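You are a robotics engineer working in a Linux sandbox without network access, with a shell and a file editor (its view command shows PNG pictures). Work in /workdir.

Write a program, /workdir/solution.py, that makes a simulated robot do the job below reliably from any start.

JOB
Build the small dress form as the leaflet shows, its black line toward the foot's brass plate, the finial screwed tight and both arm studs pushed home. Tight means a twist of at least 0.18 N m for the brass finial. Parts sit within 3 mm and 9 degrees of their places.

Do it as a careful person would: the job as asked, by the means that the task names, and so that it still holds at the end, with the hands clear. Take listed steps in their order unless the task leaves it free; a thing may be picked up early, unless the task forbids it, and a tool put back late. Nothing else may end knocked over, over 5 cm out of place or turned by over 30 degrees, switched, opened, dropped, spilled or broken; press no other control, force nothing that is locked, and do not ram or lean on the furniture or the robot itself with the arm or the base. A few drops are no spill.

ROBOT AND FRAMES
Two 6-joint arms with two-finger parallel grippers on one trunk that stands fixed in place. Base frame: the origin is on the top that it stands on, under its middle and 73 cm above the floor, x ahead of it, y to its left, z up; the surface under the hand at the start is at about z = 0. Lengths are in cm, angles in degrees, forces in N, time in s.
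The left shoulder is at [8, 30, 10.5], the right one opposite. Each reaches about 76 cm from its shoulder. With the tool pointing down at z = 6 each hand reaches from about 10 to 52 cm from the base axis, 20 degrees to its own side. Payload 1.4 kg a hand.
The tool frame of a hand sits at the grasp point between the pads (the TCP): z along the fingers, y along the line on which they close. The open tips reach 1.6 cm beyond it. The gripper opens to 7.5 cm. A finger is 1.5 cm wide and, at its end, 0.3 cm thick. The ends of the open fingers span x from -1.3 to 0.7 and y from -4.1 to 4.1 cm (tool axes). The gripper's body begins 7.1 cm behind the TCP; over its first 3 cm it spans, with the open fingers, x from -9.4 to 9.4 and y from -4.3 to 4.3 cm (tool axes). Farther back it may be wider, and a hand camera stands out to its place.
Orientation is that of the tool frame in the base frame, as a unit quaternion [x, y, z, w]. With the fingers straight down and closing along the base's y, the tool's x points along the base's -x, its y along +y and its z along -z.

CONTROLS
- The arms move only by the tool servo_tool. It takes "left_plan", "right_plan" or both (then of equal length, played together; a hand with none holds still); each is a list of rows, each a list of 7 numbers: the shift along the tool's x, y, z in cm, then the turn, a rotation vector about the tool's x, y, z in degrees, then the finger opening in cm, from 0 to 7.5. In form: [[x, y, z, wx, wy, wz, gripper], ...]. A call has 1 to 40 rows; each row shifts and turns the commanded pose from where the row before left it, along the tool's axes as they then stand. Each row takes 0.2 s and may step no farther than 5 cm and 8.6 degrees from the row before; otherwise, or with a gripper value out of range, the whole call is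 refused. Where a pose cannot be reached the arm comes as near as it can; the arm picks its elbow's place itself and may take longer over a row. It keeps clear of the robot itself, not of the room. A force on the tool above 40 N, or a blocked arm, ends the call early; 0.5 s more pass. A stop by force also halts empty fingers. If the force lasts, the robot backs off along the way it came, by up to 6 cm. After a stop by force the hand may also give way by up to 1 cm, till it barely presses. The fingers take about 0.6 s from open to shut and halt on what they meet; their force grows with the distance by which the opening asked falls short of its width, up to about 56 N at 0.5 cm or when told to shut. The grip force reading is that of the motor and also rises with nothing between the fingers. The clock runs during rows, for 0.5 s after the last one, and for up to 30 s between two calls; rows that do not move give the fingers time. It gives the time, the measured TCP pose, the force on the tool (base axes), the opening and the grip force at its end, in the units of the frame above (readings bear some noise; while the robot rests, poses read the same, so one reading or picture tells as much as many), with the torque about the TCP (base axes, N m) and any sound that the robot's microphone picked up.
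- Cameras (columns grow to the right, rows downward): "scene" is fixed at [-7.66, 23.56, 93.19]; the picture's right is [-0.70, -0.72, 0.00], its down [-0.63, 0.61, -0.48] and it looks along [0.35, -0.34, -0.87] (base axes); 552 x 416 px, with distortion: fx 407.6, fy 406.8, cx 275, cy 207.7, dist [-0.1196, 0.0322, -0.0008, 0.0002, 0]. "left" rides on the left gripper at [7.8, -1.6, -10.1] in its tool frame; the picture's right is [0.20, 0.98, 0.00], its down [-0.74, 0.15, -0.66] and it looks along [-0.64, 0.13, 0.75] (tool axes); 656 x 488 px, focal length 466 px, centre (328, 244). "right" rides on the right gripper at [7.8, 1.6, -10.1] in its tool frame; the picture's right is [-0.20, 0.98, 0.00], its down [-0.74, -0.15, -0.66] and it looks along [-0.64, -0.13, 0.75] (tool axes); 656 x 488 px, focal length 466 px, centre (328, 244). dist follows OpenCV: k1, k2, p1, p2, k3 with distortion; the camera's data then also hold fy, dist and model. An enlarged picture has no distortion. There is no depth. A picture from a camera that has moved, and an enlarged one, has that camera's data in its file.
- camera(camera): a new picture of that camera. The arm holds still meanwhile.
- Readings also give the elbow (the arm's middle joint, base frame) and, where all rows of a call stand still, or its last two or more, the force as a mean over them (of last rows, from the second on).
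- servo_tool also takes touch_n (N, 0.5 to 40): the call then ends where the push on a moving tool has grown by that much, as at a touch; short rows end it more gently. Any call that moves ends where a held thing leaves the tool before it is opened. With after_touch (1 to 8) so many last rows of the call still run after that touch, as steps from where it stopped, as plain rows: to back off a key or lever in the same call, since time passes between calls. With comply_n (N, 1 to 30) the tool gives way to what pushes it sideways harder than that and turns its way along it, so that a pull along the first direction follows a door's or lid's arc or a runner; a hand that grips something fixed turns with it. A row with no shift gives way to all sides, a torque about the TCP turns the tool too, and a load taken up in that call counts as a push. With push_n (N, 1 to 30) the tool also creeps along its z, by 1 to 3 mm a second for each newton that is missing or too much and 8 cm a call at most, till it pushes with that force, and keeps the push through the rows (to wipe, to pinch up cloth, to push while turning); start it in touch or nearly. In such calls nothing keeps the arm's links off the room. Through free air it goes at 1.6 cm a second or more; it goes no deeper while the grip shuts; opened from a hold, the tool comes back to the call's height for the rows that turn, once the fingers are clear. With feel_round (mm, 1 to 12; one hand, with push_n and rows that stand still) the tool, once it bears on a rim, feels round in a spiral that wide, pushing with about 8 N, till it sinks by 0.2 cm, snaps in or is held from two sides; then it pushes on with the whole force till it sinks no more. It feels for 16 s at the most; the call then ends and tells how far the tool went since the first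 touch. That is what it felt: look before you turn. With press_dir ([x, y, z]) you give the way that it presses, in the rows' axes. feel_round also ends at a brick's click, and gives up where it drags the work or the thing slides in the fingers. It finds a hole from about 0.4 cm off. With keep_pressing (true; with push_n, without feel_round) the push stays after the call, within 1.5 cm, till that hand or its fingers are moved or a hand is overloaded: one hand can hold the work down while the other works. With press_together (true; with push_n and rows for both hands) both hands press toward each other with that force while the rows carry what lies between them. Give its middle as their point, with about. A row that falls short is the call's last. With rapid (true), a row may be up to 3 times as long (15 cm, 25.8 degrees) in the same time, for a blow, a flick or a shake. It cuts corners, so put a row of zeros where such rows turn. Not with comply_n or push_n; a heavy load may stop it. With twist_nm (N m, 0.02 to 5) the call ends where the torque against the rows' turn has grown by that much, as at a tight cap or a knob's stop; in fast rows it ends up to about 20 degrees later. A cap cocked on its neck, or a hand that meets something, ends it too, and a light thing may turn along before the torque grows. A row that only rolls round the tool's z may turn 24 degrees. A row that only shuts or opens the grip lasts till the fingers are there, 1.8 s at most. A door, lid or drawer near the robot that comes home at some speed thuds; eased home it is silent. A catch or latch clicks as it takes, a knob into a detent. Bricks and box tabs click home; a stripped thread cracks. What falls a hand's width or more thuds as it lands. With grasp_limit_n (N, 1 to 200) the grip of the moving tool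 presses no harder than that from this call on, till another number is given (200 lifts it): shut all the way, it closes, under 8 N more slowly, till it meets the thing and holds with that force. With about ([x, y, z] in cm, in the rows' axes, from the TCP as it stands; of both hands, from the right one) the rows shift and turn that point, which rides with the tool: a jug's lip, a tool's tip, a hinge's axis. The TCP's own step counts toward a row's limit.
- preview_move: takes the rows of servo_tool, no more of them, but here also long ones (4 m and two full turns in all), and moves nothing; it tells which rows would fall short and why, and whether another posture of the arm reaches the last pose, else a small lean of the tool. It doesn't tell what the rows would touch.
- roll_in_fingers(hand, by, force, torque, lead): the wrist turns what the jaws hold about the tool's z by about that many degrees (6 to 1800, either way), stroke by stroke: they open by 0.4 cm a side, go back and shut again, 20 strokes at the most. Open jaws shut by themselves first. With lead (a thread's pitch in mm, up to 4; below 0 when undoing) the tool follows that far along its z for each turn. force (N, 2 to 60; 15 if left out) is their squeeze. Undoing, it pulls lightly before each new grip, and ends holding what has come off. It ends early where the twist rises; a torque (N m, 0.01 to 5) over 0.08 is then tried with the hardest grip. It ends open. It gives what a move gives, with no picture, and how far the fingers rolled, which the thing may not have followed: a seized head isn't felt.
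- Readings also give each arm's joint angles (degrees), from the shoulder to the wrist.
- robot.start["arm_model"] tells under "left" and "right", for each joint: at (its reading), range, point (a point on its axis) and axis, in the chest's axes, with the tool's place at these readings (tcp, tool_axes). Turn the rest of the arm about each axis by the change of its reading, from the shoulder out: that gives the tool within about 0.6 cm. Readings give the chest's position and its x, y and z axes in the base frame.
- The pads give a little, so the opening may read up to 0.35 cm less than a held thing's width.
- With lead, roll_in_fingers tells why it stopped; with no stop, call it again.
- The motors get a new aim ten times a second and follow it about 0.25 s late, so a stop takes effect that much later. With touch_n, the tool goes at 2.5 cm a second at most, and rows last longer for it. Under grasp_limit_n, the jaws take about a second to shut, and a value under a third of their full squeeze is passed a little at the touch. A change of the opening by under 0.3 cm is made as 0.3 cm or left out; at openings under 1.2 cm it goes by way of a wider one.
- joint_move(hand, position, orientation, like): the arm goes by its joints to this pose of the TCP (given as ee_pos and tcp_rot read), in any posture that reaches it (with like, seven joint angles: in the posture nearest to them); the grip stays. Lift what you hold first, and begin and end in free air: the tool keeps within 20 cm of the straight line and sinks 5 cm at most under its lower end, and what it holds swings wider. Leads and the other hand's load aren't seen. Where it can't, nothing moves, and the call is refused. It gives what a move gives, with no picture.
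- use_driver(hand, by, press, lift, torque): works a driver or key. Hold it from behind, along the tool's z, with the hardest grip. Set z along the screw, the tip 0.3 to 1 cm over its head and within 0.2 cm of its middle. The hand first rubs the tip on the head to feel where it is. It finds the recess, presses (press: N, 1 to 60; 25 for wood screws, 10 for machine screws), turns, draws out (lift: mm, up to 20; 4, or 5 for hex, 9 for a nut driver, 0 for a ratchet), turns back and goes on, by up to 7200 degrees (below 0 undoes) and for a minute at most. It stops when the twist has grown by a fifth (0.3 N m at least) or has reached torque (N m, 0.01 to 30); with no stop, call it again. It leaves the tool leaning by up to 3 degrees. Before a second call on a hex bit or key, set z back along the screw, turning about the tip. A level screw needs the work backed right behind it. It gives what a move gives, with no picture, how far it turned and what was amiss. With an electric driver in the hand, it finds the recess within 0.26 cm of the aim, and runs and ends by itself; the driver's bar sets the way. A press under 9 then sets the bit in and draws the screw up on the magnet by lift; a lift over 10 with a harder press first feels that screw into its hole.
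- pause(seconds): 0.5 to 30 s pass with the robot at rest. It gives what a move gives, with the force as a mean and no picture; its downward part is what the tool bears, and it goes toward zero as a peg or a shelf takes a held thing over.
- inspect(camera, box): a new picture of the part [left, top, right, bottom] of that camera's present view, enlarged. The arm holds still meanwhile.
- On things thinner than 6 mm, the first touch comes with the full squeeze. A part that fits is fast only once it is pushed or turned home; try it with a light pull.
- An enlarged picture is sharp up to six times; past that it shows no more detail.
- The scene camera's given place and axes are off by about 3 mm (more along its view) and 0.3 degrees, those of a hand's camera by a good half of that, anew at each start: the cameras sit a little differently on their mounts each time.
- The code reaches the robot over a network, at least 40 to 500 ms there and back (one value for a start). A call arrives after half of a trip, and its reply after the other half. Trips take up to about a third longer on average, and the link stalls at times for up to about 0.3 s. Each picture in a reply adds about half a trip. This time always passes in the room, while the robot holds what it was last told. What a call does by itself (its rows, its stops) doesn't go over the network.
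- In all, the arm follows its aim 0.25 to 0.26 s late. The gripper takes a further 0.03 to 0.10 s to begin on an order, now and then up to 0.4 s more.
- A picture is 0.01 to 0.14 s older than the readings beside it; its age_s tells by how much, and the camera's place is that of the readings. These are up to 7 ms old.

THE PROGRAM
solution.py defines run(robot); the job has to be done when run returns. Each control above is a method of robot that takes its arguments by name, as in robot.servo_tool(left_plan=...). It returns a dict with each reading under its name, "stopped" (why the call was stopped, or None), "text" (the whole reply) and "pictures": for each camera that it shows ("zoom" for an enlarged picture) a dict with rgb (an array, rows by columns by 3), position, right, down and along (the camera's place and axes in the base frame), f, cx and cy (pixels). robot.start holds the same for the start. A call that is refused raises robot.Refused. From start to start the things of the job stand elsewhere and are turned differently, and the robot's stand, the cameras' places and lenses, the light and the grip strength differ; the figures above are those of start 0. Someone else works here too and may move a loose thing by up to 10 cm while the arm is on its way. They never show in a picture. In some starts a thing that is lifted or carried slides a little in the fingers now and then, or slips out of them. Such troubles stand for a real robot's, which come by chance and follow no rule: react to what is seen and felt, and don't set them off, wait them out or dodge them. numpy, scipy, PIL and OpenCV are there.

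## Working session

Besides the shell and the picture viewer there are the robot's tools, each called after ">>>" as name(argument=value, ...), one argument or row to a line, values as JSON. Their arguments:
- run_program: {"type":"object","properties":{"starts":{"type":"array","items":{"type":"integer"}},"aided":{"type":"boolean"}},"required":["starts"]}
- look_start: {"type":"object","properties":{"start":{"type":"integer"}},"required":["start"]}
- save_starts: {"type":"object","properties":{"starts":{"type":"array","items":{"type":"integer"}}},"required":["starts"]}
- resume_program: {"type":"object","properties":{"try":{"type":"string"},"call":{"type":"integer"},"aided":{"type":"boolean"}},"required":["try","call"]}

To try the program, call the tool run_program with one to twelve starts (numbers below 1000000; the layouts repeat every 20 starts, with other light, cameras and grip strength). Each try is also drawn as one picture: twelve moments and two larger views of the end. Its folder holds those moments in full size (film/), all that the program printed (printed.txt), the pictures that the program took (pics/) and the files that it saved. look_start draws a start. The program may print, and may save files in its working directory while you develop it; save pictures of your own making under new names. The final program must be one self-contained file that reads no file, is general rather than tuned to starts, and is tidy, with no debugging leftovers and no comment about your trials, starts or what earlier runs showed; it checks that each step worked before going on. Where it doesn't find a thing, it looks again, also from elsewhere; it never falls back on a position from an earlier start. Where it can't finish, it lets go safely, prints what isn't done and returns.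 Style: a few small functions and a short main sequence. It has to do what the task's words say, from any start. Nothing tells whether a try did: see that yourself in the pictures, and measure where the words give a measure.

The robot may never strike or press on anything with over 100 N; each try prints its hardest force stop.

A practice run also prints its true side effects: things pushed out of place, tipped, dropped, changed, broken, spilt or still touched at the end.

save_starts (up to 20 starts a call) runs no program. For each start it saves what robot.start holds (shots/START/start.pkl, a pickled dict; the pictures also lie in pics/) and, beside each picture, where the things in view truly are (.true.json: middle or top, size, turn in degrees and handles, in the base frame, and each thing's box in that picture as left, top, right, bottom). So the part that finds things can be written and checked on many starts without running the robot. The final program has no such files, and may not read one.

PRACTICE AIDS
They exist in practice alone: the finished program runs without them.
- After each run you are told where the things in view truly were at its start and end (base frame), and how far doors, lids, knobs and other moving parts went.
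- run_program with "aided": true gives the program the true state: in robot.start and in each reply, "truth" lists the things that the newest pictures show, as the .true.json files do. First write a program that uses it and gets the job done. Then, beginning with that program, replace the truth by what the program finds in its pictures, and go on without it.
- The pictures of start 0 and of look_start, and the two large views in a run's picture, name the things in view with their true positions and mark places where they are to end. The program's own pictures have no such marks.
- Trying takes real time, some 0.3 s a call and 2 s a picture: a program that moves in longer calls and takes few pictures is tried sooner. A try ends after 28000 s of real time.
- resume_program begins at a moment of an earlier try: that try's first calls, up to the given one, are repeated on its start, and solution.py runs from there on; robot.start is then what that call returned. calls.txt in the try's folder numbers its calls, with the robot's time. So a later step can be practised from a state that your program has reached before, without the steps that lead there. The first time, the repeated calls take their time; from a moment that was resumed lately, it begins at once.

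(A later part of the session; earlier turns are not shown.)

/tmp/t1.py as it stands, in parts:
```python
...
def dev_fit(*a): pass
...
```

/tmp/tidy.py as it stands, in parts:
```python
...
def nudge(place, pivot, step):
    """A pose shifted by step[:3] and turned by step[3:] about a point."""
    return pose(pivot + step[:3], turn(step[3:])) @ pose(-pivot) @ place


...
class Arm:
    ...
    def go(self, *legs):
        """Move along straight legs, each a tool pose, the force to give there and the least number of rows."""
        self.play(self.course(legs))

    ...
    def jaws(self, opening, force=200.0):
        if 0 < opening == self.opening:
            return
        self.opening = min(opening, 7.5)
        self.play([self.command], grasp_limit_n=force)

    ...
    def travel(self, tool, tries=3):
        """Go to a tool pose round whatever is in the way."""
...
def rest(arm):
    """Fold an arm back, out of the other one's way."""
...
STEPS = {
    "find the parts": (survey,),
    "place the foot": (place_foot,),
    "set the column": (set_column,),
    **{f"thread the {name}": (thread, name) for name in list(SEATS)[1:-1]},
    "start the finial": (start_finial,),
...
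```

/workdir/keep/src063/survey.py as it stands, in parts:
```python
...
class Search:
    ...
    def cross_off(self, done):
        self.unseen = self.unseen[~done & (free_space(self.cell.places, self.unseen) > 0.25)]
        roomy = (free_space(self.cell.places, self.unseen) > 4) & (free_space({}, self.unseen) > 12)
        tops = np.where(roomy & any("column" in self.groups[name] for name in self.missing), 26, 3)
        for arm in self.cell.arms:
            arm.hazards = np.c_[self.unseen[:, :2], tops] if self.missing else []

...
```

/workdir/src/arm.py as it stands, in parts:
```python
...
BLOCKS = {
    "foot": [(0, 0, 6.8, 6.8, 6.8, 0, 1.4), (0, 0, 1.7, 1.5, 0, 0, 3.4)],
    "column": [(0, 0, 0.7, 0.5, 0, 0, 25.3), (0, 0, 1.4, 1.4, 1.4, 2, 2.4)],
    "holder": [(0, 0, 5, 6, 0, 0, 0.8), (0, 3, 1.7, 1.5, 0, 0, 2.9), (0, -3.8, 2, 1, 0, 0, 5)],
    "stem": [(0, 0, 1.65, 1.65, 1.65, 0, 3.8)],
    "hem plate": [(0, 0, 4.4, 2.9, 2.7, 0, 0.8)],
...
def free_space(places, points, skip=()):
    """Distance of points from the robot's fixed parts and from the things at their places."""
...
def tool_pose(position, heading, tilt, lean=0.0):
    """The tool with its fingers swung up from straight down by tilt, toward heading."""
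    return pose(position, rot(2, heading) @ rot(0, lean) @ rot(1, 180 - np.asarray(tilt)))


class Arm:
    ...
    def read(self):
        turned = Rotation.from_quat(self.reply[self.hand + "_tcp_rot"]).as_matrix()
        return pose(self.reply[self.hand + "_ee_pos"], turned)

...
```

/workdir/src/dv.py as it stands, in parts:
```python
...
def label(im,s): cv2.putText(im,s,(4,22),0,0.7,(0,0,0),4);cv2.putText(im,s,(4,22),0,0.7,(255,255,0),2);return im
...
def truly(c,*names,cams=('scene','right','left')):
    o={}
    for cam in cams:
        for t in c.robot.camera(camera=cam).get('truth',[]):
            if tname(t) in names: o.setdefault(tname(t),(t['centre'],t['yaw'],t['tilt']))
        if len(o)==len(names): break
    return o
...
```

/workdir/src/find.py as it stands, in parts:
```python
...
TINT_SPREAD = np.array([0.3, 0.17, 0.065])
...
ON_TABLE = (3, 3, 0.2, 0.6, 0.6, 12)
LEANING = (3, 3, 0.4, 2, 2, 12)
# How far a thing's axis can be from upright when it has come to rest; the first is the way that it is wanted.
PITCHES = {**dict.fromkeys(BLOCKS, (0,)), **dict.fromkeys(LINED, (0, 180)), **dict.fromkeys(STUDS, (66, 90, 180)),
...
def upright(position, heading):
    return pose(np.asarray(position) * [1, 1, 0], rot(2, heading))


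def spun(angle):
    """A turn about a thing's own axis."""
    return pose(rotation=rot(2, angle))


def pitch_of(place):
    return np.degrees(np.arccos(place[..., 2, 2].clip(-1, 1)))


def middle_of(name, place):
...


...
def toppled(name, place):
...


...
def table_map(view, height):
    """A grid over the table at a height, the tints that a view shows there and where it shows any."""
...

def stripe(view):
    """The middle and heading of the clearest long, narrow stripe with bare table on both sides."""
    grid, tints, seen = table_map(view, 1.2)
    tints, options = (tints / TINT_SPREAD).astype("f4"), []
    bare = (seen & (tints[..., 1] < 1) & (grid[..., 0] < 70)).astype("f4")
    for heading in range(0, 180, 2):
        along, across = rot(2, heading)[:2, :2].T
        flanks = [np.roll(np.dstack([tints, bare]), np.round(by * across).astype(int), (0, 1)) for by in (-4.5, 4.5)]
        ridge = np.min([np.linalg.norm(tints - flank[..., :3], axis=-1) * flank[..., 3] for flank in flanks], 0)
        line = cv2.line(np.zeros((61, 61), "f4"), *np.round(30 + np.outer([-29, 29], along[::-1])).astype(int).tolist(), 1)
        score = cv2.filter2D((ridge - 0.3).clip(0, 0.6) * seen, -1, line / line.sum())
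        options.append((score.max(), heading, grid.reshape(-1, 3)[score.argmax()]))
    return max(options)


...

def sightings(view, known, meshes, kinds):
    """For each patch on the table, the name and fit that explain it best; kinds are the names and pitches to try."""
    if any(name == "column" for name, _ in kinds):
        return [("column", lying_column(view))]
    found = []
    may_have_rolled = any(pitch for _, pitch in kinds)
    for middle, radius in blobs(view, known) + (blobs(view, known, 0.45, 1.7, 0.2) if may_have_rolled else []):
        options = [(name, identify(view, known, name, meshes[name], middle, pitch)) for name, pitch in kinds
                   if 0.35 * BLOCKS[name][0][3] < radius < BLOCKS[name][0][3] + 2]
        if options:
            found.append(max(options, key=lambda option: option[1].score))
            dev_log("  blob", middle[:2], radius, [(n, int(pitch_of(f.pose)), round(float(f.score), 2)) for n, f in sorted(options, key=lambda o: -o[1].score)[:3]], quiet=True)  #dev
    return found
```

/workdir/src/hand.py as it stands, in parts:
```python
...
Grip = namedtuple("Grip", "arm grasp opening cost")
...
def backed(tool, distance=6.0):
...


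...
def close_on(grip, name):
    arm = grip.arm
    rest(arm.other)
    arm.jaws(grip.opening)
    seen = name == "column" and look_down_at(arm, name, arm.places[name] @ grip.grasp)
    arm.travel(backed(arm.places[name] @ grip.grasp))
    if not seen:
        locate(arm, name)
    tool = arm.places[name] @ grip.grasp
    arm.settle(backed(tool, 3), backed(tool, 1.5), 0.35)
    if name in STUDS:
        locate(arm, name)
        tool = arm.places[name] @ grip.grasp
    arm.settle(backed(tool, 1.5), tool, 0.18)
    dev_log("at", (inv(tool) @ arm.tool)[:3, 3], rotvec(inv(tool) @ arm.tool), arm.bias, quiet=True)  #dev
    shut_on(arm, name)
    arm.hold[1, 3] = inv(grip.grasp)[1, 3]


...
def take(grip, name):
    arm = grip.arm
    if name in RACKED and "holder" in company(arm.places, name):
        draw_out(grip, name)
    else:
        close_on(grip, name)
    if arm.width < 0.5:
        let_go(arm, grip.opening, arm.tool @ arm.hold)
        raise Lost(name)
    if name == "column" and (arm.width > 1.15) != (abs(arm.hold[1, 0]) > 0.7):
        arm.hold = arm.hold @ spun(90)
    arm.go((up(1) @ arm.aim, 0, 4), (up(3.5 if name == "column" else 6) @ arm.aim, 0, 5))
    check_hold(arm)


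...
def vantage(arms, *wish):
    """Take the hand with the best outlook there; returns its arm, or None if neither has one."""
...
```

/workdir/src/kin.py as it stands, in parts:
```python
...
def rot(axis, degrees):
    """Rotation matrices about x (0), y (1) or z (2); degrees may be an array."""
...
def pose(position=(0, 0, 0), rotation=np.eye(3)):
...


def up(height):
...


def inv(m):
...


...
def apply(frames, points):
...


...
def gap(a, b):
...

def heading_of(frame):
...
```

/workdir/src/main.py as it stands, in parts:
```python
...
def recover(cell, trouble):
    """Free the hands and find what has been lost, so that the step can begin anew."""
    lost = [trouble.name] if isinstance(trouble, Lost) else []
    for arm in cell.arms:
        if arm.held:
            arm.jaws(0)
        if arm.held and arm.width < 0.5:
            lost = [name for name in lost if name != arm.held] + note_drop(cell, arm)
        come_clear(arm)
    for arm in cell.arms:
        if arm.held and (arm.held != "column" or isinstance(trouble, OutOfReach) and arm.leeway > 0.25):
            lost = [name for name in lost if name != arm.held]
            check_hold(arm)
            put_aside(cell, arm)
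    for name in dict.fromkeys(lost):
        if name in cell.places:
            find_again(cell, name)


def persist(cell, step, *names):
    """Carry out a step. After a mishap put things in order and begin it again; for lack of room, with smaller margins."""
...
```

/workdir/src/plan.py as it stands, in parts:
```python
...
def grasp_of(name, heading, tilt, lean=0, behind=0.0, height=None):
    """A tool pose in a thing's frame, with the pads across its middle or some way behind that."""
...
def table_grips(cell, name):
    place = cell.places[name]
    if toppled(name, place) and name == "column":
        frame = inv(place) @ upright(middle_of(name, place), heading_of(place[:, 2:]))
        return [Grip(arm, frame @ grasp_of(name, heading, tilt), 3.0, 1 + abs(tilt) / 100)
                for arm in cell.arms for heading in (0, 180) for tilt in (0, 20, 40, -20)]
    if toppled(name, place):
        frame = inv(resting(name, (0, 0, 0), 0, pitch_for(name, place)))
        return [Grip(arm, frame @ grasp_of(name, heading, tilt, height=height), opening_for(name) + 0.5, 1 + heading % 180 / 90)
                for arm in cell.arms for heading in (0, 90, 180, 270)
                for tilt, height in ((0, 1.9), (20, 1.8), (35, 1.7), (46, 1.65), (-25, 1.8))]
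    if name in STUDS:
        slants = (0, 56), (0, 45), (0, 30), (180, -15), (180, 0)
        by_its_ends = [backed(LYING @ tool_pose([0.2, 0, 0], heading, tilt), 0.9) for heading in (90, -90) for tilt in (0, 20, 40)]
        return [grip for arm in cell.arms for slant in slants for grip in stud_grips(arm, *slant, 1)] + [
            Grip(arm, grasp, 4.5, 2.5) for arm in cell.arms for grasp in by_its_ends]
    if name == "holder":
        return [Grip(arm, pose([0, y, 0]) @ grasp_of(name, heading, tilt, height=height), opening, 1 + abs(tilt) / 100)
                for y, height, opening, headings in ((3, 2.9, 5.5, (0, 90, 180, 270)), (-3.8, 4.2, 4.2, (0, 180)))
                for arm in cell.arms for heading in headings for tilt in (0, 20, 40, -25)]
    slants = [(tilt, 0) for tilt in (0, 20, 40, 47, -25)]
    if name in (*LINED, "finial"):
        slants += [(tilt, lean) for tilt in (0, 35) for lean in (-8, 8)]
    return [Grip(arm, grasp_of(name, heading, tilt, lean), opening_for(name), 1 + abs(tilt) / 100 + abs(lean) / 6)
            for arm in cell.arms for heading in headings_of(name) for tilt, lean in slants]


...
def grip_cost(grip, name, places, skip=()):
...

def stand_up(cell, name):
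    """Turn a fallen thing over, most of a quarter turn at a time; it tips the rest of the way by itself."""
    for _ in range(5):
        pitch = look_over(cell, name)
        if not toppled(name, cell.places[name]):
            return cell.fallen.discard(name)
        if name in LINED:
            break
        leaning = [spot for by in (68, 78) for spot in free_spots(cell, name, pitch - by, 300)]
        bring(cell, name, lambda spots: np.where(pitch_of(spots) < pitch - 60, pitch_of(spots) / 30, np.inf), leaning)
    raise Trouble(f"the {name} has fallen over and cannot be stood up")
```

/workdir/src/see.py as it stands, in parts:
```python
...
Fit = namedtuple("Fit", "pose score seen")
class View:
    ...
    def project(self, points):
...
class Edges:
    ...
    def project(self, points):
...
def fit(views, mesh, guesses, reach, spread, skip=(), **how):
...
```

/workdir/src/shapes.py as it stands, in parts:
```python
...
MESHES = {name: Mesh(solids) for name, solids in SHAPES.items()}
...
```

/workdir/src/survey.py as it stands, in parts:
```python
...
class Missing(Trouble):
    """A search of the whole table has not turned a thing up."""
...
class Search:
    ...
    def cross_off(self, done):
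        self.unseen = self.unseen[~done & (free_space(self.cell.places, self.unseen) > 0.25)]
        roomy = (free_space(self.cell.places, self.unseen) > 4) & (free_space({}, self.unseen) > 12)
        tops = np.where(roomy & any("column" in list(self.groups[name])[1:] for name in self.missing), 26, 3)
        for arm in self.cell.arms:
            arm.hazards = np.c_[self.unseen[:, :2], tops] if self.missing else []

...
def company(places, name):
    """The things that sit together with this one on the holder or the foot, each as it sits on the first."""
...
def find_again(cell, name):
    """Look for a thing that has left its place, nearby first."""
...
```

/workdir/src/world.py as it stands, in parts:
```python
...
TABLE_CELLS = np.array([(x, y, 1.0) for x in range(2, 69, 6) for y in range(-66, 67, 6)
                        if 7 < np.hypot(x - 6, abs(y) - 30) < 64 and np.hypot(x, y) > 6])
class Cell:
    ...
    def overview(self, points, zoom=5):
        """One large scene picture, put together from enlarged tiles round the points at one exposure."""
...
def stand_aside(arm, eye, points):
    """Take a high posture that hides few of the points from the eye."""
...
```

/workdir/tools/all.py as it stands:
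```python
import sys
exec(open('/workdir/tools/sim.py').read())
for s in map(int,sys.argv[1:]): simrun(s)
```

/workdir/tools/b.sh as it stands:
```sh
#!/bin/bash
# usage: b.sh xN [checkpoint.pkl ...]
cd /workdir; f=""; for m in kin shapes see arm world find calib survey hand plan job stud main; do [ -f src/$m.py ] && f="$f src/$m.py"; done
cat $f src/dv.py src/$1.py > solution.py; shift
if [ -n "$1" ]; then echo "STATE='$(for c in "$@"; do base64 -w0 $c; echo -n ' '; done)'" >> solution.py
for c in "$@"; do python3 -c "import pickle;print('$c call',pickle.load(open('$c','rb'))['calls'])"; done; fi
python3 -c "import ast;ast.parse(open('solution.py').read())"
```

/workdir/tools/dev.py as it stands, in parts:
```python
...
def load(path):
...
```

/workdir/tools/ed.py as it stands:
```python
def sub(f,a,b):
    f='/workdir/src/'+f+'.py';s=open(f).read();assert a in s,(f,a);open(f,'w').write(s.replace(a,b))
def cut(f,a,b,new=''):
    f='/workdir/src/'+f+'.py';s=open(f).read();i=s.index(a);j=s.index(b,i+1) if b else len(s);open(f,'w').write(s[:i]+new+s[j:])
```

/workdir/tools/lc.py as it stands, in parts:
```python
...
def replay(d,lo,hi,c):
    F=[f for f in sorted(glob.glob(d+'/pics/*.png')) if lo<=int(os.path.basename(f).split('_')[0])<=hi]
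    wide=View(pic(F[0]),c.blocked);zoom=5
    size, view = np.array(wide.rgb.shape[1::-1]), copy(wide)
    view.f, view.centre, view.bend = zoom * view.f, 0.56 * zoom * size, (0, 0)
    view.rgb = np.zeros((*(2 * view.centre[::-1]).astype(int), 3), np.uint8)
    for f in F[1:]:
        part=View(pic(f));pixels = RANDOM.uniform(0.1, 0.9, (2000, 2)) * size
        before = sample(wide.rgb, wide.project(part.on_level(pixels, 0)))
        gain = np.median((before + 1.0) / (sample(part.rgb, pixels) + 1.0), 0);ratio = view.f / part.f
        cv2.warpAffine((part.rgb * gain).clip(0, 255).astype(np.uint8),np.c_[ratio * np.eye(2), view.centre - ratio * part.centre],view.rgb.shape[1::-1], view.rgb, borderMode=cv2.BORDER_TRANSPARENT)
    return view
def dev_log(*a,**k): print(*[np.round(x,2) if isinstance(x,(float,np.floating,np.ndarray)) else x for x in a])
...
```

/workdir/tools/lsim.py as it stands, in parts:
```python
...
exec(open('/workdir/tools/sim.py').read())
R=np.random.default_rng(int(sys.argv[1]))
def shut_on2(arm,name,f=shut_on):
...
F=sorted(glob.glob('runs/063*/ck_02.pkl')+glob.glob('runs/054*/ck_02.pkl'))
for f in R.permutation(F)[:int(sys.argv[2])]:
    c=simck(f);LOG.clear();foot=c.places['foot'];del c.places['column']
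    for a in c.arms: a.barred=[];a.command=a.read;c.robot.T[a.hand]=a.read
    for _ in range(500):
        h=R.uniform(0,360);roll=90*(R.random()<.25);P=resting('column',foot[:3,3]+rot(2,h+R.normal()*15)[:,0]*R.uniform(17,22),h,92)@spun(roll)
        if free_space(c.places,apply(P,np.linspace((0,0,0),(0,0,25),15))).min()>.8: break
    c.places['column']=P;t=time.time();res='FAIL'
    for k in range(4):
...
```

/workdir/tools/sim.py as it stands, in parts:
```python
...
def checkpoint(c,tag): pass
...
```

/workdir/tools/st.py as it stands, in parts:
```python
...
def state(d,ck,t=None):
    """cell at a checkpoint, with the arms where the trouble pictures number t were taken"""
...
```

View /workdir/v/a.png

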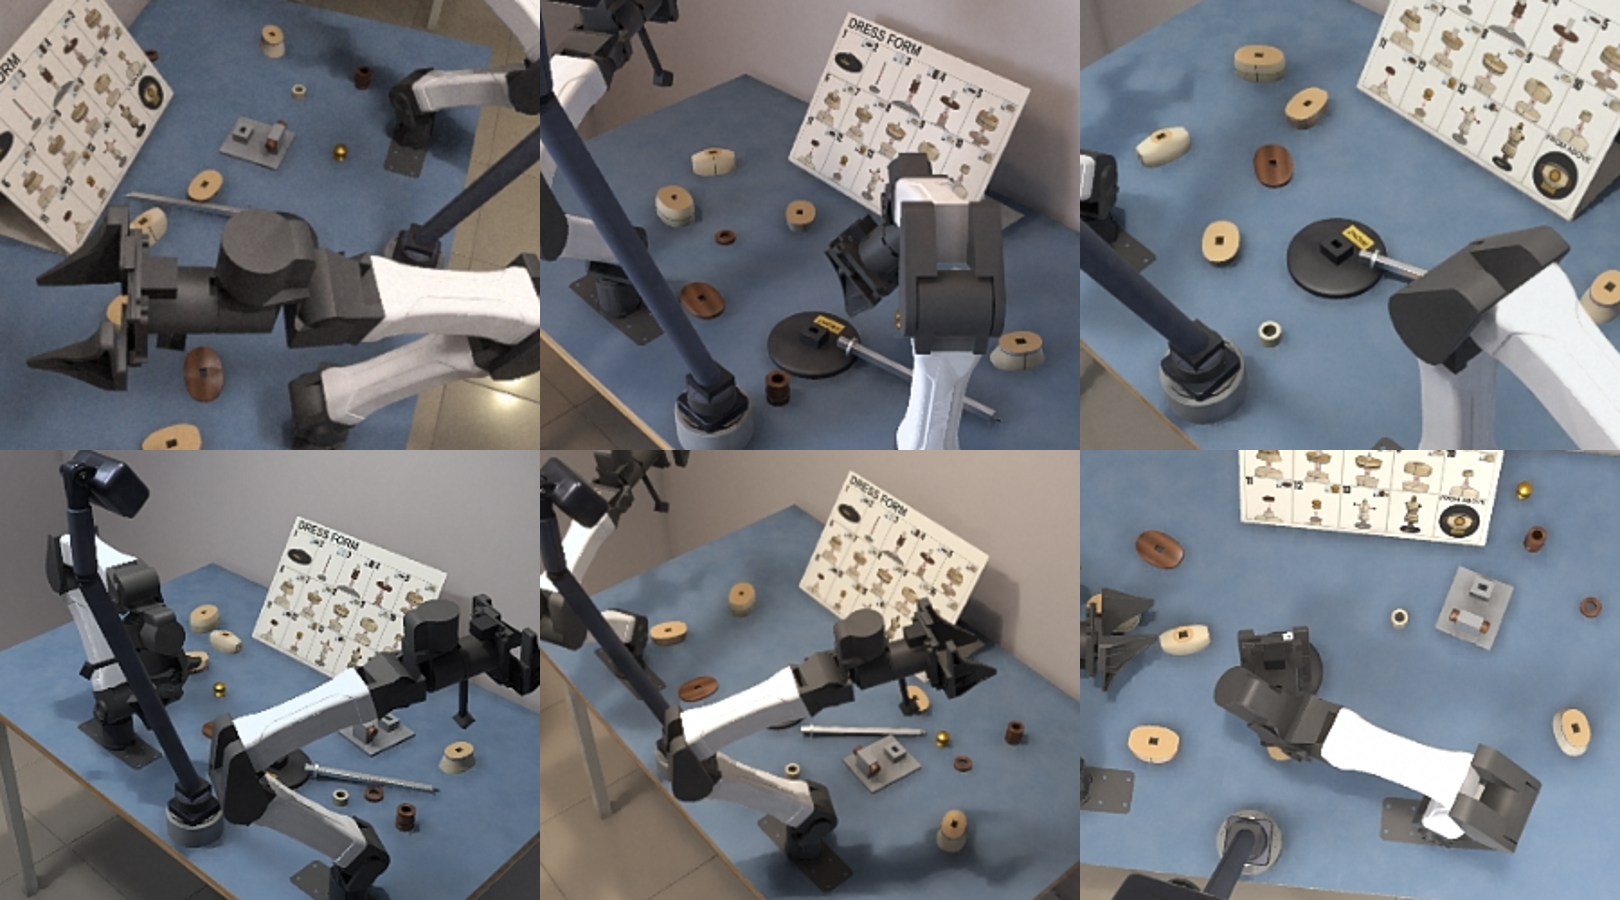

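```bash
cd /workdir; cat > tools/lc2.py <<'EOF'
__name__='x'
exec(open('/workdir/tools/lc.py').read())
TR={1:(39.4,.5,1.4),3:(24.9,-13.8,1.8),5:(30.8,-13.5,2.2),11:(31.3,-14,1.2),13:(32.6,-16.3,1.1),19:(33.2,-12.3,1)}
def sets(d,first):
    F=sorted((int(os.path.basename(f).split('_')[0]),f) for f in glob.glob(d+'/pics/*.png'));o=[]
    for n,f in F:
        if n<first: continue
        if 'scene' in f: o.append([n,n])
        elif 'zoom' in f: o[-1][1]=n
    return [x for x in o if x[1]>x[0]]
def cellof(d,ck):
    c=state(d,ck)
    for a in c.arms: a.held=None;a.hides=lambda eye,p,q=None:np.zeros(len(p),bool)
    c.places.pop('column',None);return c
def cases(most=2):
    for s in TR:
        d=f'runs/064_start{s}';c=cellof(d,'dropped');first=pickle.load(open(d+'/ck_dropped.pkl','rb'))['calls']
        for lo,hi in sets(d,first)[:most]: yield s,lo,c,replay(d,lo,hi,c)
EOF
cat > /tmp/t.py <<'EOF'
exec(open('/workdir/tools/lc2.py').read())
ims=[]
for s,lo,c,v in cases():
    m=v.project(np.array([TR[s]],float))[0].astype(int);im=np.pad(v.rgb,((400,400),(400,400),(0,0)))[m[1]:m[1]+800,m[0]:m[0]+800];ims.append(label(cv2.resize(im,(400,400),interpolation=cv2.INTER_AREA),f'{s} {lo}'))
while len(ims)%4: ims.append(ims[0]*0)
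Image.fromarray(np.vstack([np.hstack(ims[k:k+4]) for k in range(0,len(ims),4)])).save('v/a.png')
EOF
timeout 300 python3 -u /tmp/t.py
```

```text
(no output)
```

View /workdir/v/a.png

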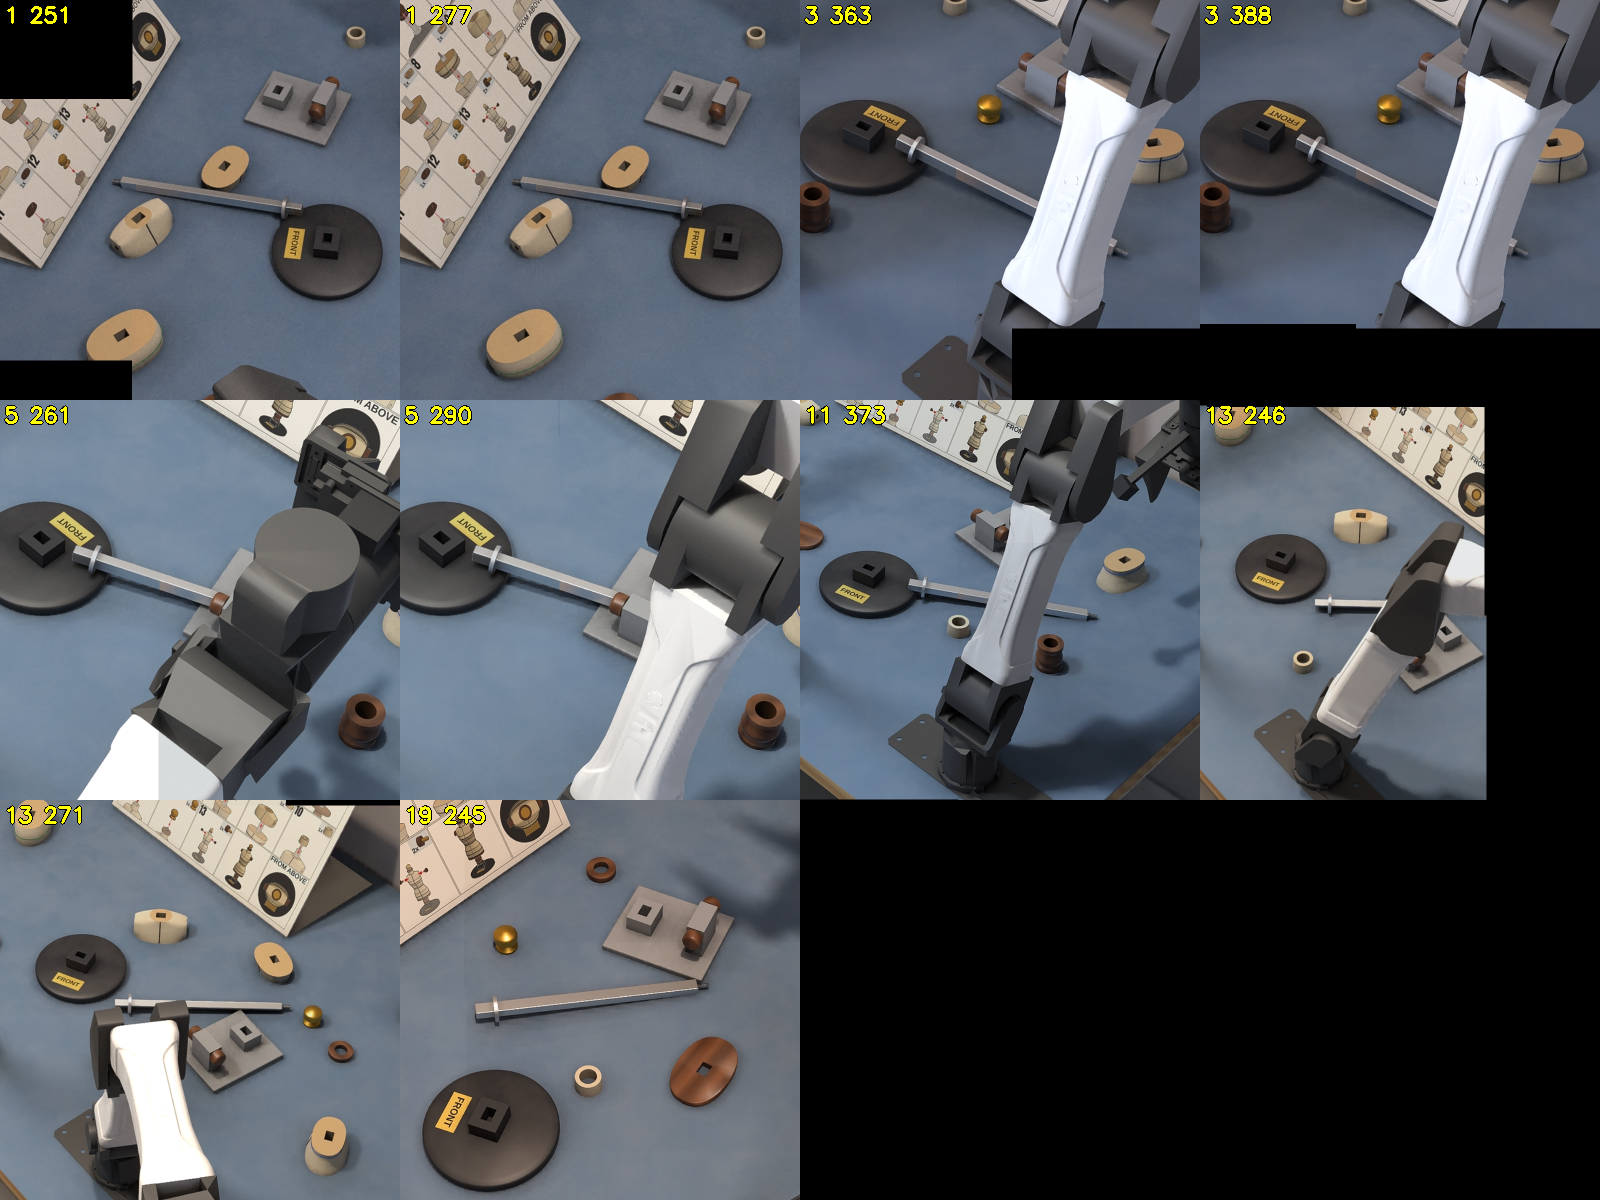

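```bash
cd /workdir; cat > /tmp/e.py <<'EOF'
exec(open('tools/ed.py').read())
sub('find','''    if any(name == "column" for name, _ in kinds):
        return [("column", lying_column(view))]
''','')
sub('find','LEANING = (3, 3, 0.4, 2, 2, 12)\n','')
cut('find','def stripe(view)','def sightings','''def stripe(view, known):
    """The middle and heading of the clearest long, narrow stripe with bare table on both sides."""
    grid, tints, seen = table_map(view, 1.2)
    tints, options = (tints / TINT_SPREAD).astype("f4"), []
    seen &= (free_space(known, grid * [1, 1, 0.3], ("column",)) > 0) & (free_space({}, grid) > 2) & (grid[..., 0] < 70)
    bare = np.dstack([tints, seen & (tints[..., 1] < 1)])
    for heading in range(0, 180, 2):
        along, across = rot(2, heading)[:2, :2].T
        flanks = [np.roll(bare, np.round(by * across).astype(int), (0, 1)) for by in (-4.5, 4.5)]
        ridge = np.min([np.linalg.norm(tints - flank[..., :3], axis=-1) * flank[..., 3] for flank in flanks], 0)
        line = cv2.line(np.zeros((61, 61), "f4"), *np.round(30 + np.outer([-29, 29], along[::-1])).astype(int).tolist(), 1)
        score = cv2.filter2D((ridge - 0.3).clip(0, 0.6) * seen, -1, line / line.sum())
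        options.append((score.max(), heading, grid.reshape(-1, 3)[score.argmax()]))
    dev_log("  stripe", *max(options), quiet=True)  #dev
    return max(options)[:0:-1]


def laid(known, middle, heading):
    """The pose of the column with its middle over a point, as the table and the plates on it would bear it."""
    steps, slopes = np.arange(-12.45, 12), np.linspace(-0.2, 0.2, 41)
    line = np.r_[middle[:2], 0.3] + np.outer(steps, rot(2, heading)[:, 0])
    floor = np.max([BLOCKS[name][0][6] * (free_space({name: known[name]}, line) < -0.1) for name in ("foot", "holder")], 0)
    heights = (floor + np.where(steps == steps[2], 1.4, 0.65) - np.outer(slopes, steps)).max(1)
    pitch = 90 - np.degrees(slopes[heights.argmin()])
    return pose([*middle[:2], heights.min()], rot(2, heading) @ rot(1, pitch)) @ up(-12.65)


def lying_column(view, known, middle, heading):
    """The best fit of the column along a stripe, judged by its whole length and by its lower end."""
    skip, fits = ("column",), []
    for way, roll in product((heading, heading + 180), (0, 90)):
        guesses = [laid(known, middle + by * rot(2, way)[:, 0], way) @ spun(roll) for by in range(-10, 11, 2)]
        end = fit([view], MESHES["column end"], guesses, 1.5, ON_TABLE, skip)
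        guesses = [laid(known, end.pose[:3, 3] + 12.65 * rot(2, way + by)[:, 0], way + by) @ spun(roll) for by in range(-8, 9)]
        whole = fit([view], MESHES["column"], guesses, 0.8, ON_TABLE, skip)
        dev_log("  bar", middle_of("column", whole.pose), heading_of(whole.pose[:, 2:]), pitch_of(whole.pose), roll, end.score, end.seen, whole.score, whole.seen, quiet=True)  #dev
        fits.append(Fit(whole.pose, (whole.score + end.score * (end.seen > 0.5)) / 2, whole.seen))
    return max(fits, key=lambda found: found.score * found.seen)


''')
sub('survey','any("column" in list(self.groups[name])[1:] for name in self.missing)','any("column" in self.groups[name] for name in self.missing)')
sub('plan','''        frame = inv(place) @ upright(middle_of(name, place), heading_of(place[:, 2:]))
        return [Grip(arm, frame @ grasp_of(name, heading, tilt), 3.0, 1 + abs(tilt) / 100)
                for arm in cell.arms for heading in (0, 180) for tilt in (0, 20, 40, -20)]
''','''        level = inv(place[:3, :3].T @ rot(2, heading_of(place[:, 2:])))
        return [Grip(arm, pose([0, 0, along], level) @ backed(tool_pose([0, 0, 0], heading, tilt), 0.8), 2.6,
                     1 + abs(tilt) / 100 + abs(along - 12) / 6)
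                for arm in cell.arms for heading in (0, 180) for tilt in (0, 25, -20) for along in (7, 9.5, 12, 15)]
''')
sub('plan','level = inv(place[:3, :3].T @ rot(2, heading_of(place[:, 2:])))','level = place[:3, :3].T @ rot(2, heading_of(place[:, 2:]))')
sub('hand','seen = name == "column" and look_down_at','seen = name == "column" and not toppled(name, arm.places[name]) and look_down_at')
sub('plan','''def stand_up(cell, name):''','''def find_column(cell):
    """Look for the fallen column from above and through the hands, each time at the stripe that the last view showed."""
    points = TABLE_CELLS[cdist(TABLE_CELLS, [cell.places["column"][:3, 3]])[:, 0] < 32]
    area = points
    for look in range(8):
        arm = look % 4 > 1 and vantage(cell.arms, "column", points[[2, -3]], lambda sights: 6 * (1 + sights[:, 2]))
        for other in () if arm else cell.arms:
            stand_aside(other, cell.scene.eye, points if look % 4 else area)
        view = arm.look() if arm else cell.overview(area if look < 4 else TABLE_CELLS)
        middle, heading = stripe(view, cell.places)
        found = lying_column(view, cell.places, middle, heading)
        if found.score > 0.5 - 0.01 * look and found.seen > 0.85 - 0.05 * look:
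            dev_fit(view, "column", found)  #dev
            dev_log("found column", look, found.score, found.seen, middle_of("column", found.pose), pitch_of(found.pose))  #dev
            cell.places["column"] = found.pose
            return
        points = middle + np.outer(np.linspace(-18, 18, 13), rot(2, heading)[:, 0])
    raise Missing("cannot find the column")


def stand_up(cell, name):''')
sub('main','''        if name in cell.places:
            find_again(cell, name)


def persist''','''        if name == "column" and list(company(cell.places, name)) == [name] and name in cell.places:
            find_column(cell)
        elif name in cell.places:
            find_again(cell, name)


def persist''')
sub('main','''if name == "column" and list(company(cell.places, name)) == [name] and name in cell.places:''','''if name == "column" and name in cell.places and len(company(cell.places, name)) == 1:''')
EOF
python3 /tmp/e.py; sed -n 1,20p src/kin.py; cat > /tmp/t.py <<'EOF'
exec(open('/workdir/tools/lc2.py').read())
from itertools import product
out={}
for s,lo,c,v in cases():
    t=time.time();m,h=stripe(v,c.places);f=lying_column(v,c.places,m,h);print('==',s,lo,round(f.score,2),round(f.seen,2),(middle_of('column',f.pose)-TR[s]).round(1),round(time.time()-t));out[s]=f.pose
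pickle.dump(out,open('/tmp/lying.pkl','wb'))
EOF
timeout 400 python3 -u /tmp/t.py
```

```text
import re
from collections import namedtuple
from contextlib import contextmanager, suppress
from copy import copy
from functools import cached_property, partial

import cv2
import numpy as np
from scipy.linalg import block_diag
from scipy.ndimage import gaussian_filter1d
from scipy.optimize import least_squares
from scipy.spatial.distance import cdist
from scipy.spatial.transform import Rotation

BASE = {"left": np.array([6.0, 30.0, 10.5]), "right": np.array([6.0, -30.0, 10.5])}
UPPER, FORE, FORE_BEND, WRIST = 26.4, np.hypot(24.5, 6.0), np.degrees(np.arctan2(6.0, 24.5)), 7.4
TOOL = np.array([4.4, 0.0, 16.63])
Q_LOW = np.array([-148.0, -88, 2, -88, -88, -118])
Q_HIGH = np.array([148.0, 118, 175, 88, 88, 118])

  stripe 0.41 10 [41.2 -0.4  1.2]
  bar [39.21 -0.76  0.97] 7.59 92.02 0 0.56 0.89 0.69 0.9
  bar [39.22 -0.77  1.06] 7.67 91.83 90 0.27 0.92 0.32 0.91
  bar [31.57 -1.93  1.03] -169.81 91.71 0 0.39 0.95 0.55 0.78
  bar [46.15  1.49  1.09] -169.75 91.72 90 0.22 0.3 0.3 0.75
== 1 251 0.62 0.9 [-0.2 -1.3 -0.4] 3
  stripe 0.41 10 [41.2 -0.4  1.2]
  bar [39.21 -0.76  0.97] 7.59 92.02 0 0.56 0.89 0.68 0.9
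  bar [39.22 -0.77  1.06] 7.64 91.85 90 0.27 0.92 0.32 0.91
  bar [31.82 -1.89  1.02] -169.82 91.71 0 0.39 0.95 0.56 0.78
  bar [46.39  1.53  1.08] -169.76 91.72 90 0.22 0.31 0.29 0.73
== 1 277 0.62 0.9 [-0.2 -1.3 -0.4] 3
  stripe 0.33 98 [ 26.8 -14.4   1.2]
  bar [24.3  -4.4   2.02] 101.11 87.17 0 0.33 1.0 0.41 0.86
  bar [24.37 -4.31  1.99] 101.62 87.17 90 0.18 1.0 0.22 0.88
  bar [ 25.93 -13.91   1.79] -76.36 95.64 0 0.57 0.9 0.44 1.0
  bar [ 26.05 -13.86   1.8 ] -76.27 95.69 90 0.39 1.0 0.28 1.0
== 3 363 0.5 1.0 [ 1.  -0.1 -0. ] 3
  stripe 0.39 20 [ 60.4 -13.6   1.2]
  bar [ 49.23 -15.53   1.09] 27.34 91.58 0 0.24 0.36 0.13 0.61
  bar [ 54.12 -17.1    1.1 ] 19.71 91.68 90 0.66 0.07 0.15 0.68
  bar [ 69.16 -11.22   1.09] -155.36 91.71 0 0.3 1.0 0.37 1.0
  bar [ 68.56 -11.27   1.09] -155.37 91.7 90 0.25 1.0 0.36 1.0
== 3 388 0.34 1.0 [44.3  2.6 -0.7] 2
  stripe 0.32 12 [ 30.8 -26.4   1.2]
  bar [ 20.38 -27.87   1.81] 20.36 95.72 0 0.25 0.23 0.15 0.71
  bar [ 20.31 -28.63   1.8 ] 13.89 95.73 90 0.21 0.28 0.13 0.7
  bar [ 30.63 -25.11   1.1 ] -168.93 91.83 0 0.18 1.0 0.17 1.0
  bar [ 39.33 -24.71   1.08] -171.67 91.63 90 0.2 1.0 0.17 1.0
== 5 261 0.18 1.0 [  8.5 -11.2  -1.1] 3
  stripe 0.34 150 [ 18.4 -42.    1.2]
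  bar [ 13.69 -38.18   1.83] 151.13 87.7 0 0.11 1.0 0.11 1.0
  bar [  9.12 -37.08   2.05] 149.24 90.0 90 0.08 1.0 0.1 1.0
  bar [ 12.31 -38.18   1.8 ] -31.88 95.75 0 0.13 1.0 0.13 1.0
  bar [ 13.05 -38.2    1.81] -31.77 95.72 90 0.15 1.0 0.12 1.0
== 5 290 0.14 1.0 [-17.8 -24.7  -0.4] 3
  stripe 0.6 58 [41.6 56.   1.2]
  bar [38.83 51.63  1.06] 56.97 91.83 0 0.2 0.35 0.36 0.66
  bar [38.62 51.62  1.07] 57.02 91.9 90 0.22 0.29 0.38 0.67
  bar [48.23 66.04  1.1 ] -123.25 91.98 0 0.54 0.2 0.32 0.66
  bar [48.21 65.76  1.09] -124.96 91.81 90 0.35 0.27 0.24 0.67
== 11 373 0.19 0.67 [ 7.3 65.6 -0.1] 2
  stripe 0.25 132 [  9.6 -40.    1.2]
  bar [ 11.24 -43.94   1.83] 138.79 87.71 0 0.0 0.0 0.12 0.73
  bar [ 11.73 -43.68   1.87] 135.06 87.71 90 0.0 0.0 0.13 0.72
  bar [  9.86 -40.64   1.9 ] -46.54 95.76 0 0.18 1.0 0.13 0.98
  bar [  9.94 -40.63   2.  ] -47.55 96.3 90 0.17 1.0 0.11 0.98
== 13 246 0.15 0.98 [-22.7 -24.3   0.8] 2
  stripe 0.39 140 [ 32.8 -17.6   1.2]
  bar [ 30.8  -16.61   1.09] 139.02 91.72 0 0.3 1.0 0.29 0.99
  bar [ 31.13 -16.56   1.06] 137.82 91.72 90 0.41 1.0 0.43 1.0
  bar [ 32.06 -17.37   1.05] -39.14 91.72 0 0.33 1.0 0.36 0.98
  bar [ 32.09 -17.33   1.01] -39.01 91.79 90 0.4 1.0 0.49 0.98
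== 13 271 0.44 0.98 [-0.5 -1.  -0.1] 3
  stripe 0.57 52 [ 35.2 -10.    1.2]
  bar [40.74 -3.04  1.05] 51.39 91.69 0 0.32 1.0 0.26 1.0
  bar [ 34.81 -10.79   1.02] 51.27 91.74 90 0.38 1.0 0.5 1.0
  bar [ 33.94 -12.     1.01] -126.11 91.72 0 0.53 1.0 0.48 1.0
  bar [ 33.9  -11.97   1.03] -126.09 91.72 90 0.53 1.0 0.57 1.0
== 19 245 0.55 1.0 [0.7 0.3 0. ] 3
```

```bash
cd /workdir; cat > /tmp/e.py <<'EOF'
exec(open('tools/ed.py').read())
sub('kin','from functools import cached_property, partial\n','from functools import cached_property, partial\nfrom itertools import product\n')
sub('find','''    return max(fits, key=lambda found: found.score * found.seen)''','''    return max(fits, key=lambda found: found.score * found.seen - gap(known["column"], found.pose)[0] / 200)''')
sub('find','"""The best fit of the column along a stripe, judged by its whole length and by its lower end."""','"""The best fit of the column along a stripe; as it topples, its lower end stays near where it was."""')
EOF
python3 /tmp/e.py; cat > /tmp/t.py <<'EOF'
s=open('/workdir/tools/lsim.py').read().replace("int(sys.argv[1])","0")
s=s.replace("for f in R.permutation(F)[:int(sys.argv[2])]:","TR={1:(39.4,.5,8,0),3:(24.9,-13.8,-76,0),5:(30.8,-13.5,-69,0),11:(31.3,-14,-56,90),13:(32.6,-16.3,-39,90),19:(33.2,-12.3,-126,90)}\nfor n,(x,y,h,roll) in TR.items():\n    f=f'runs/064_start{n}/ck_02.pkl'")
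i=s.index("    for _ in range(500)");j=s.index("    c.places['column']=P")
s=s[:i]+"    P=laid(c.places,np.array([x,y,1]),h)@spun(roll);print(sorted((round(float(free_space({k:v},apply(P,np.linspace((0,0,5),(0,0,17),15))).min()),1),k) for k,v in c.places.items())[:4],[round(float(grip_cost(g,'column',P[None])[0]),1) for g in table_grips(type('C',(),dict(places={'column':P},arms=c.arms)),'column') if grip_cost(g,'column',P[None])[0]<99])\n"+s[j:]
exec(s)
EOF
timeout 400 python3 -u /tmp/t.py | cut -c1-260
```

```text
[(0.3, 'rib'), (1.8, 'shoulder'), (3.4, 'foot'), (10.5, 'leaflet')] [2.7, 2.5, 2.7, 2.5]
064_start1/ck h 8 roll 0 [39.  0.] ok left h 7.5 tilt 58 ['move column right 1.75 2.54 inf [10.45  7.67]'] 3
[(2.0, 'foot'), (11.0, 'finial'), (11.3, 'stem'), (11.4, 'waist')] [2.1, 1.7, 1.3, 1.8, 1.5, 1.6, 2.5, 1.7, 1.3, 1.8, 1.9, 1.5, 1.1, 1.6, 2.1, 1.7, 1.3, 1.8, 2.9, 2.3, 1.6, 2.0]
064_start3/ck h -76 roll 0 [ 25. -14.] ok right h 7.5 tilt 58 [] 2
[(0.8, 'holder'), (1.4, 'stud 2'), (2.0, 'foot'), (2.8, 'stud 1')] [2.1, 1.7, 2.1, 2.2, 1.9, 1.5, 1.7, 2.2, 1.7, 2.6, 2.0, 2.1]
064_start5/ck h -69 roll 0 [ 31. -14.] ok right h 7.5 tilt 58 ['move column right 1.00 1.77 inf [ 25.02 -35.15]'] 4
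[(1.6, 'neck plate'), (3.8, 'foot'), (4.5, 'neck'), (8.2, 'holder')] [2.1, 1.7, 1.9, 1.5, 2.2, 2.1, 1.9, 1.9, 1.5, 1.9, 2.2, 1.7, 2.1, 2.8, 1.7]
    no way to take the column ['fetch', 'bring', 'next_move']
    no way to take the column ['fetch', 'bring', 'next_move']
    no way to take the column ['fetch', 'bring', 'next_move']
    no way to take the column ['fetch', 'bring', 'next_move']
064_start11/c h -56 roll 90 [ 31. -14.] FAIL [] 10
[(1.2, 'holder'), (5.1, 'foot'), (7.0, 'rib'), (7.7, 'stud 2')] [2.1, 1.7, 1.4, 1.9, 1.5, 1.1, 2.2, 2.2, 1.7, 1.3, 2.5, 2.1, 1.8, 1.6, 1.9, 1.5, 1.1, 2.6, 2.1, 1.7, 1.3, 2.4]
064_start13/c h -39 roll 90 [ 33. -16.] ok right h 7.5 tilt 66 ['move column left 1.25 2.24 2.24 [18.76 25.5 ]'] 3
[(4.5, 'holder'), (6.9, 'stud 2'), (7.8, 'foot'), (8.0, 'hem plate')] [2.7, 2.3, 2.4, 1.9, 1.4, 1.9, 2.2, 1.6, 1.1, 1.6, 2.1, 1.7, 1.3, 1.8]
064_start19/c h -126 roll 90 [ 33. -12.] ok right h 7.5 tilt 58 ['move column right 1.00 2.17 inf [ 13.63 -16.99]'] 4
```

```bash
cd /workdir; cat > src/x29.py <<'EOF'
MAXT=14
def drop_it(cell):
    R=np.random.default_rng(int(abs(cell.places['hip'][0,3])*1000))
    if R.random()<0.45: return
    persist(cell,fetch,'column');arm=[a for a in cell.arms if a.held][0];mouth=cell.places['foot']@up(3.38);rest(arm.other)
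    for _ in range(200):
        h=R.uniform(-120,120);d=rot(2,h)[:,0];T=nudge(mouth@up(1.2),mouth[:3,3],np.r_[d*R.choice([0.9,3.2]),np.cross([0,0,1],d)*10])@inv(arm.hold)
        if T[:3,2]@d>0.3 and arm.fits(T[None],room=0.2)[0]: break
    else: return
    arm.travel(up(2)@T);arm.go((T,0,4));arm.jaws(4.5);arm.go((backed(T,6),0,4),(backed(T,6),0,8));arm.jaws(0)
    dev_log('DROPPED',h,truly(cell,'column'));checkpoint(cell,'dropped')
_sc=set_column;ONCE=[]
def set_column2(cell):
    if not ONCE: ONCE.append(1);drop_it(cell)
    _sc(cell)
STEPS['set the column']=(set_column2,)
EOF
tools/b.sh x29; python3 tools/tidy.py /tmp/tidy.py; (timeout 400 python3 -u tools/all.py 4 > /tmp/m1.txt 2>&1 &); timeout 400 python3 -u tools/all.py 7 2>&1 | cut -c1-300; cat /tmp/m1.txt | cut -c1-300
```

```text
lines 2802 chars 134079 longest 131
undefined set()
unused {'_'}
unused attrs set()
 local unused calibrate_mount {'skip', 'eye'}
 local unused vantage {'cost'}
dev words []
   7 set the column FAIL the left arm does not reach there ['set_column', 'join', 'travel']
   7 set the column FAIL the left arm does not reach there ['set_column', 'join', 'travel']
   7 set the column FAIL the left arm does not reach there ['set_column', 'join', 'travel']
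7 ['site 5.93 [20.  0.] 102.00'] moves rib foot t 122 cpu [] 106
```

```bash
cd /workdir; cat > /tmp/e.py <<'EOF'
exec(open('tools/ed.py').read())
sub('hand','''    if name == "column" and (arm.width > 1.15) != (abs(arm.hold[1, 0]) > 0.7):
        arm.hold = arm.hold @ spun(90)
''','''    if name == "column" and pitch_of(arm.tool @ arm.hold) > 45:
        across_wide_face = abs(arm.hold[1, 0]) > 0.7
        arm.hold = arm.hold @ spun(0 if across_wide_face == (arm.width > 1.15) else 90)
''')
EOF
python3 /tmp/e.py; tools/b.sh x29; (timeout 500 python3 -u tools/all.py 4 > /tmp/m1.txt 2>&1 &); timeout 500 python3 -u tools/all.py 7 2>&1 | cut -c1-300; sleep 15; cat /tmp/m1.txt | cut -c1-300
```

```text
Traceback (most recent call last):
  File "/workdir/tools/all.py", line 3, in <module>
    for s in map(int,sys.argv[1:]): simrun(s)
                                    ~~~~~~^^^
  File "<string>", line 72, in simrun
  File "src/main.py", line 131, in straighten
    leans = [lean for lean in (lean_from_sides(cell), lean_from_above(cell)) if lean is not None]
                               ~~~~~~~~~~~~~~~^^^^^^
  File "src/main.py", line 118, in lean_from_sides
    lean = lean_in(view, cell.places, 1.0) if arm else None
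           ~~~~~~~^^^^^^^^^^^^^^^^^^^^^^^^
  File "src/main.py", line 93, in lean_in
    base = fit([view], MESHES["foot"], nearby(view, foot), 2.5, (1, 1, doubt, 0.5 + doubt, 0.5 + doubt, 3), ("foot", "column"))
                                       ~~~~~~^^^^^^^^^^^^
  File "src/hand.py", line 25, in nearby
    ray = (place[:3, 3] - view.eye) / np.linalg.norm(place[:3, 3] - view.eye)
                          ^^^^^^^^
AttributeError: 'NoneType' object has no attribute 'eye'
Traceback (most recent call last):
  File "/workdir/tools/all.py", line 3, in <module>
    for s in map(int,sys.argv[1:]): simrun(s)
                                    ~~~~~~^^^
  File "<string>", line 72, in simrun
  File "src/main.py", line 131, in straighten
    leans = [lean for lean in (lean_from_sides(cell), lean_from_above(cell)) if lean is not None]
                               ~~~~~~~~~~~~~~~^^^^^^
  File "src/main.py", line 118, in lean_from_sides
    lean = lean_in(view, cell.places, 1.0) if arm else None
           ~~~~~~~^^^^^^^^^^^^^^^^^^^^^^^^
  File "src/main.py", line 93, in lean_in
    base = fit([view], MESHES["foot"], nearby(view, foot), 2.5, (1, 1, doubt, 0.5 + doubt, 0.5 + doubt, 3), ("foot", "column"))
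                                       ~~~~~~^^^^^^^^^^^^
  File "src/hand.py", line 25, in nearby
    ray = (place[:3, 3] - view.eye) / np.linalg.norm(place[:3, 3] - view.eye)
                          ^^^^^^^^
AttributeError: 'NoneType' object has no attribute 'eye'
```

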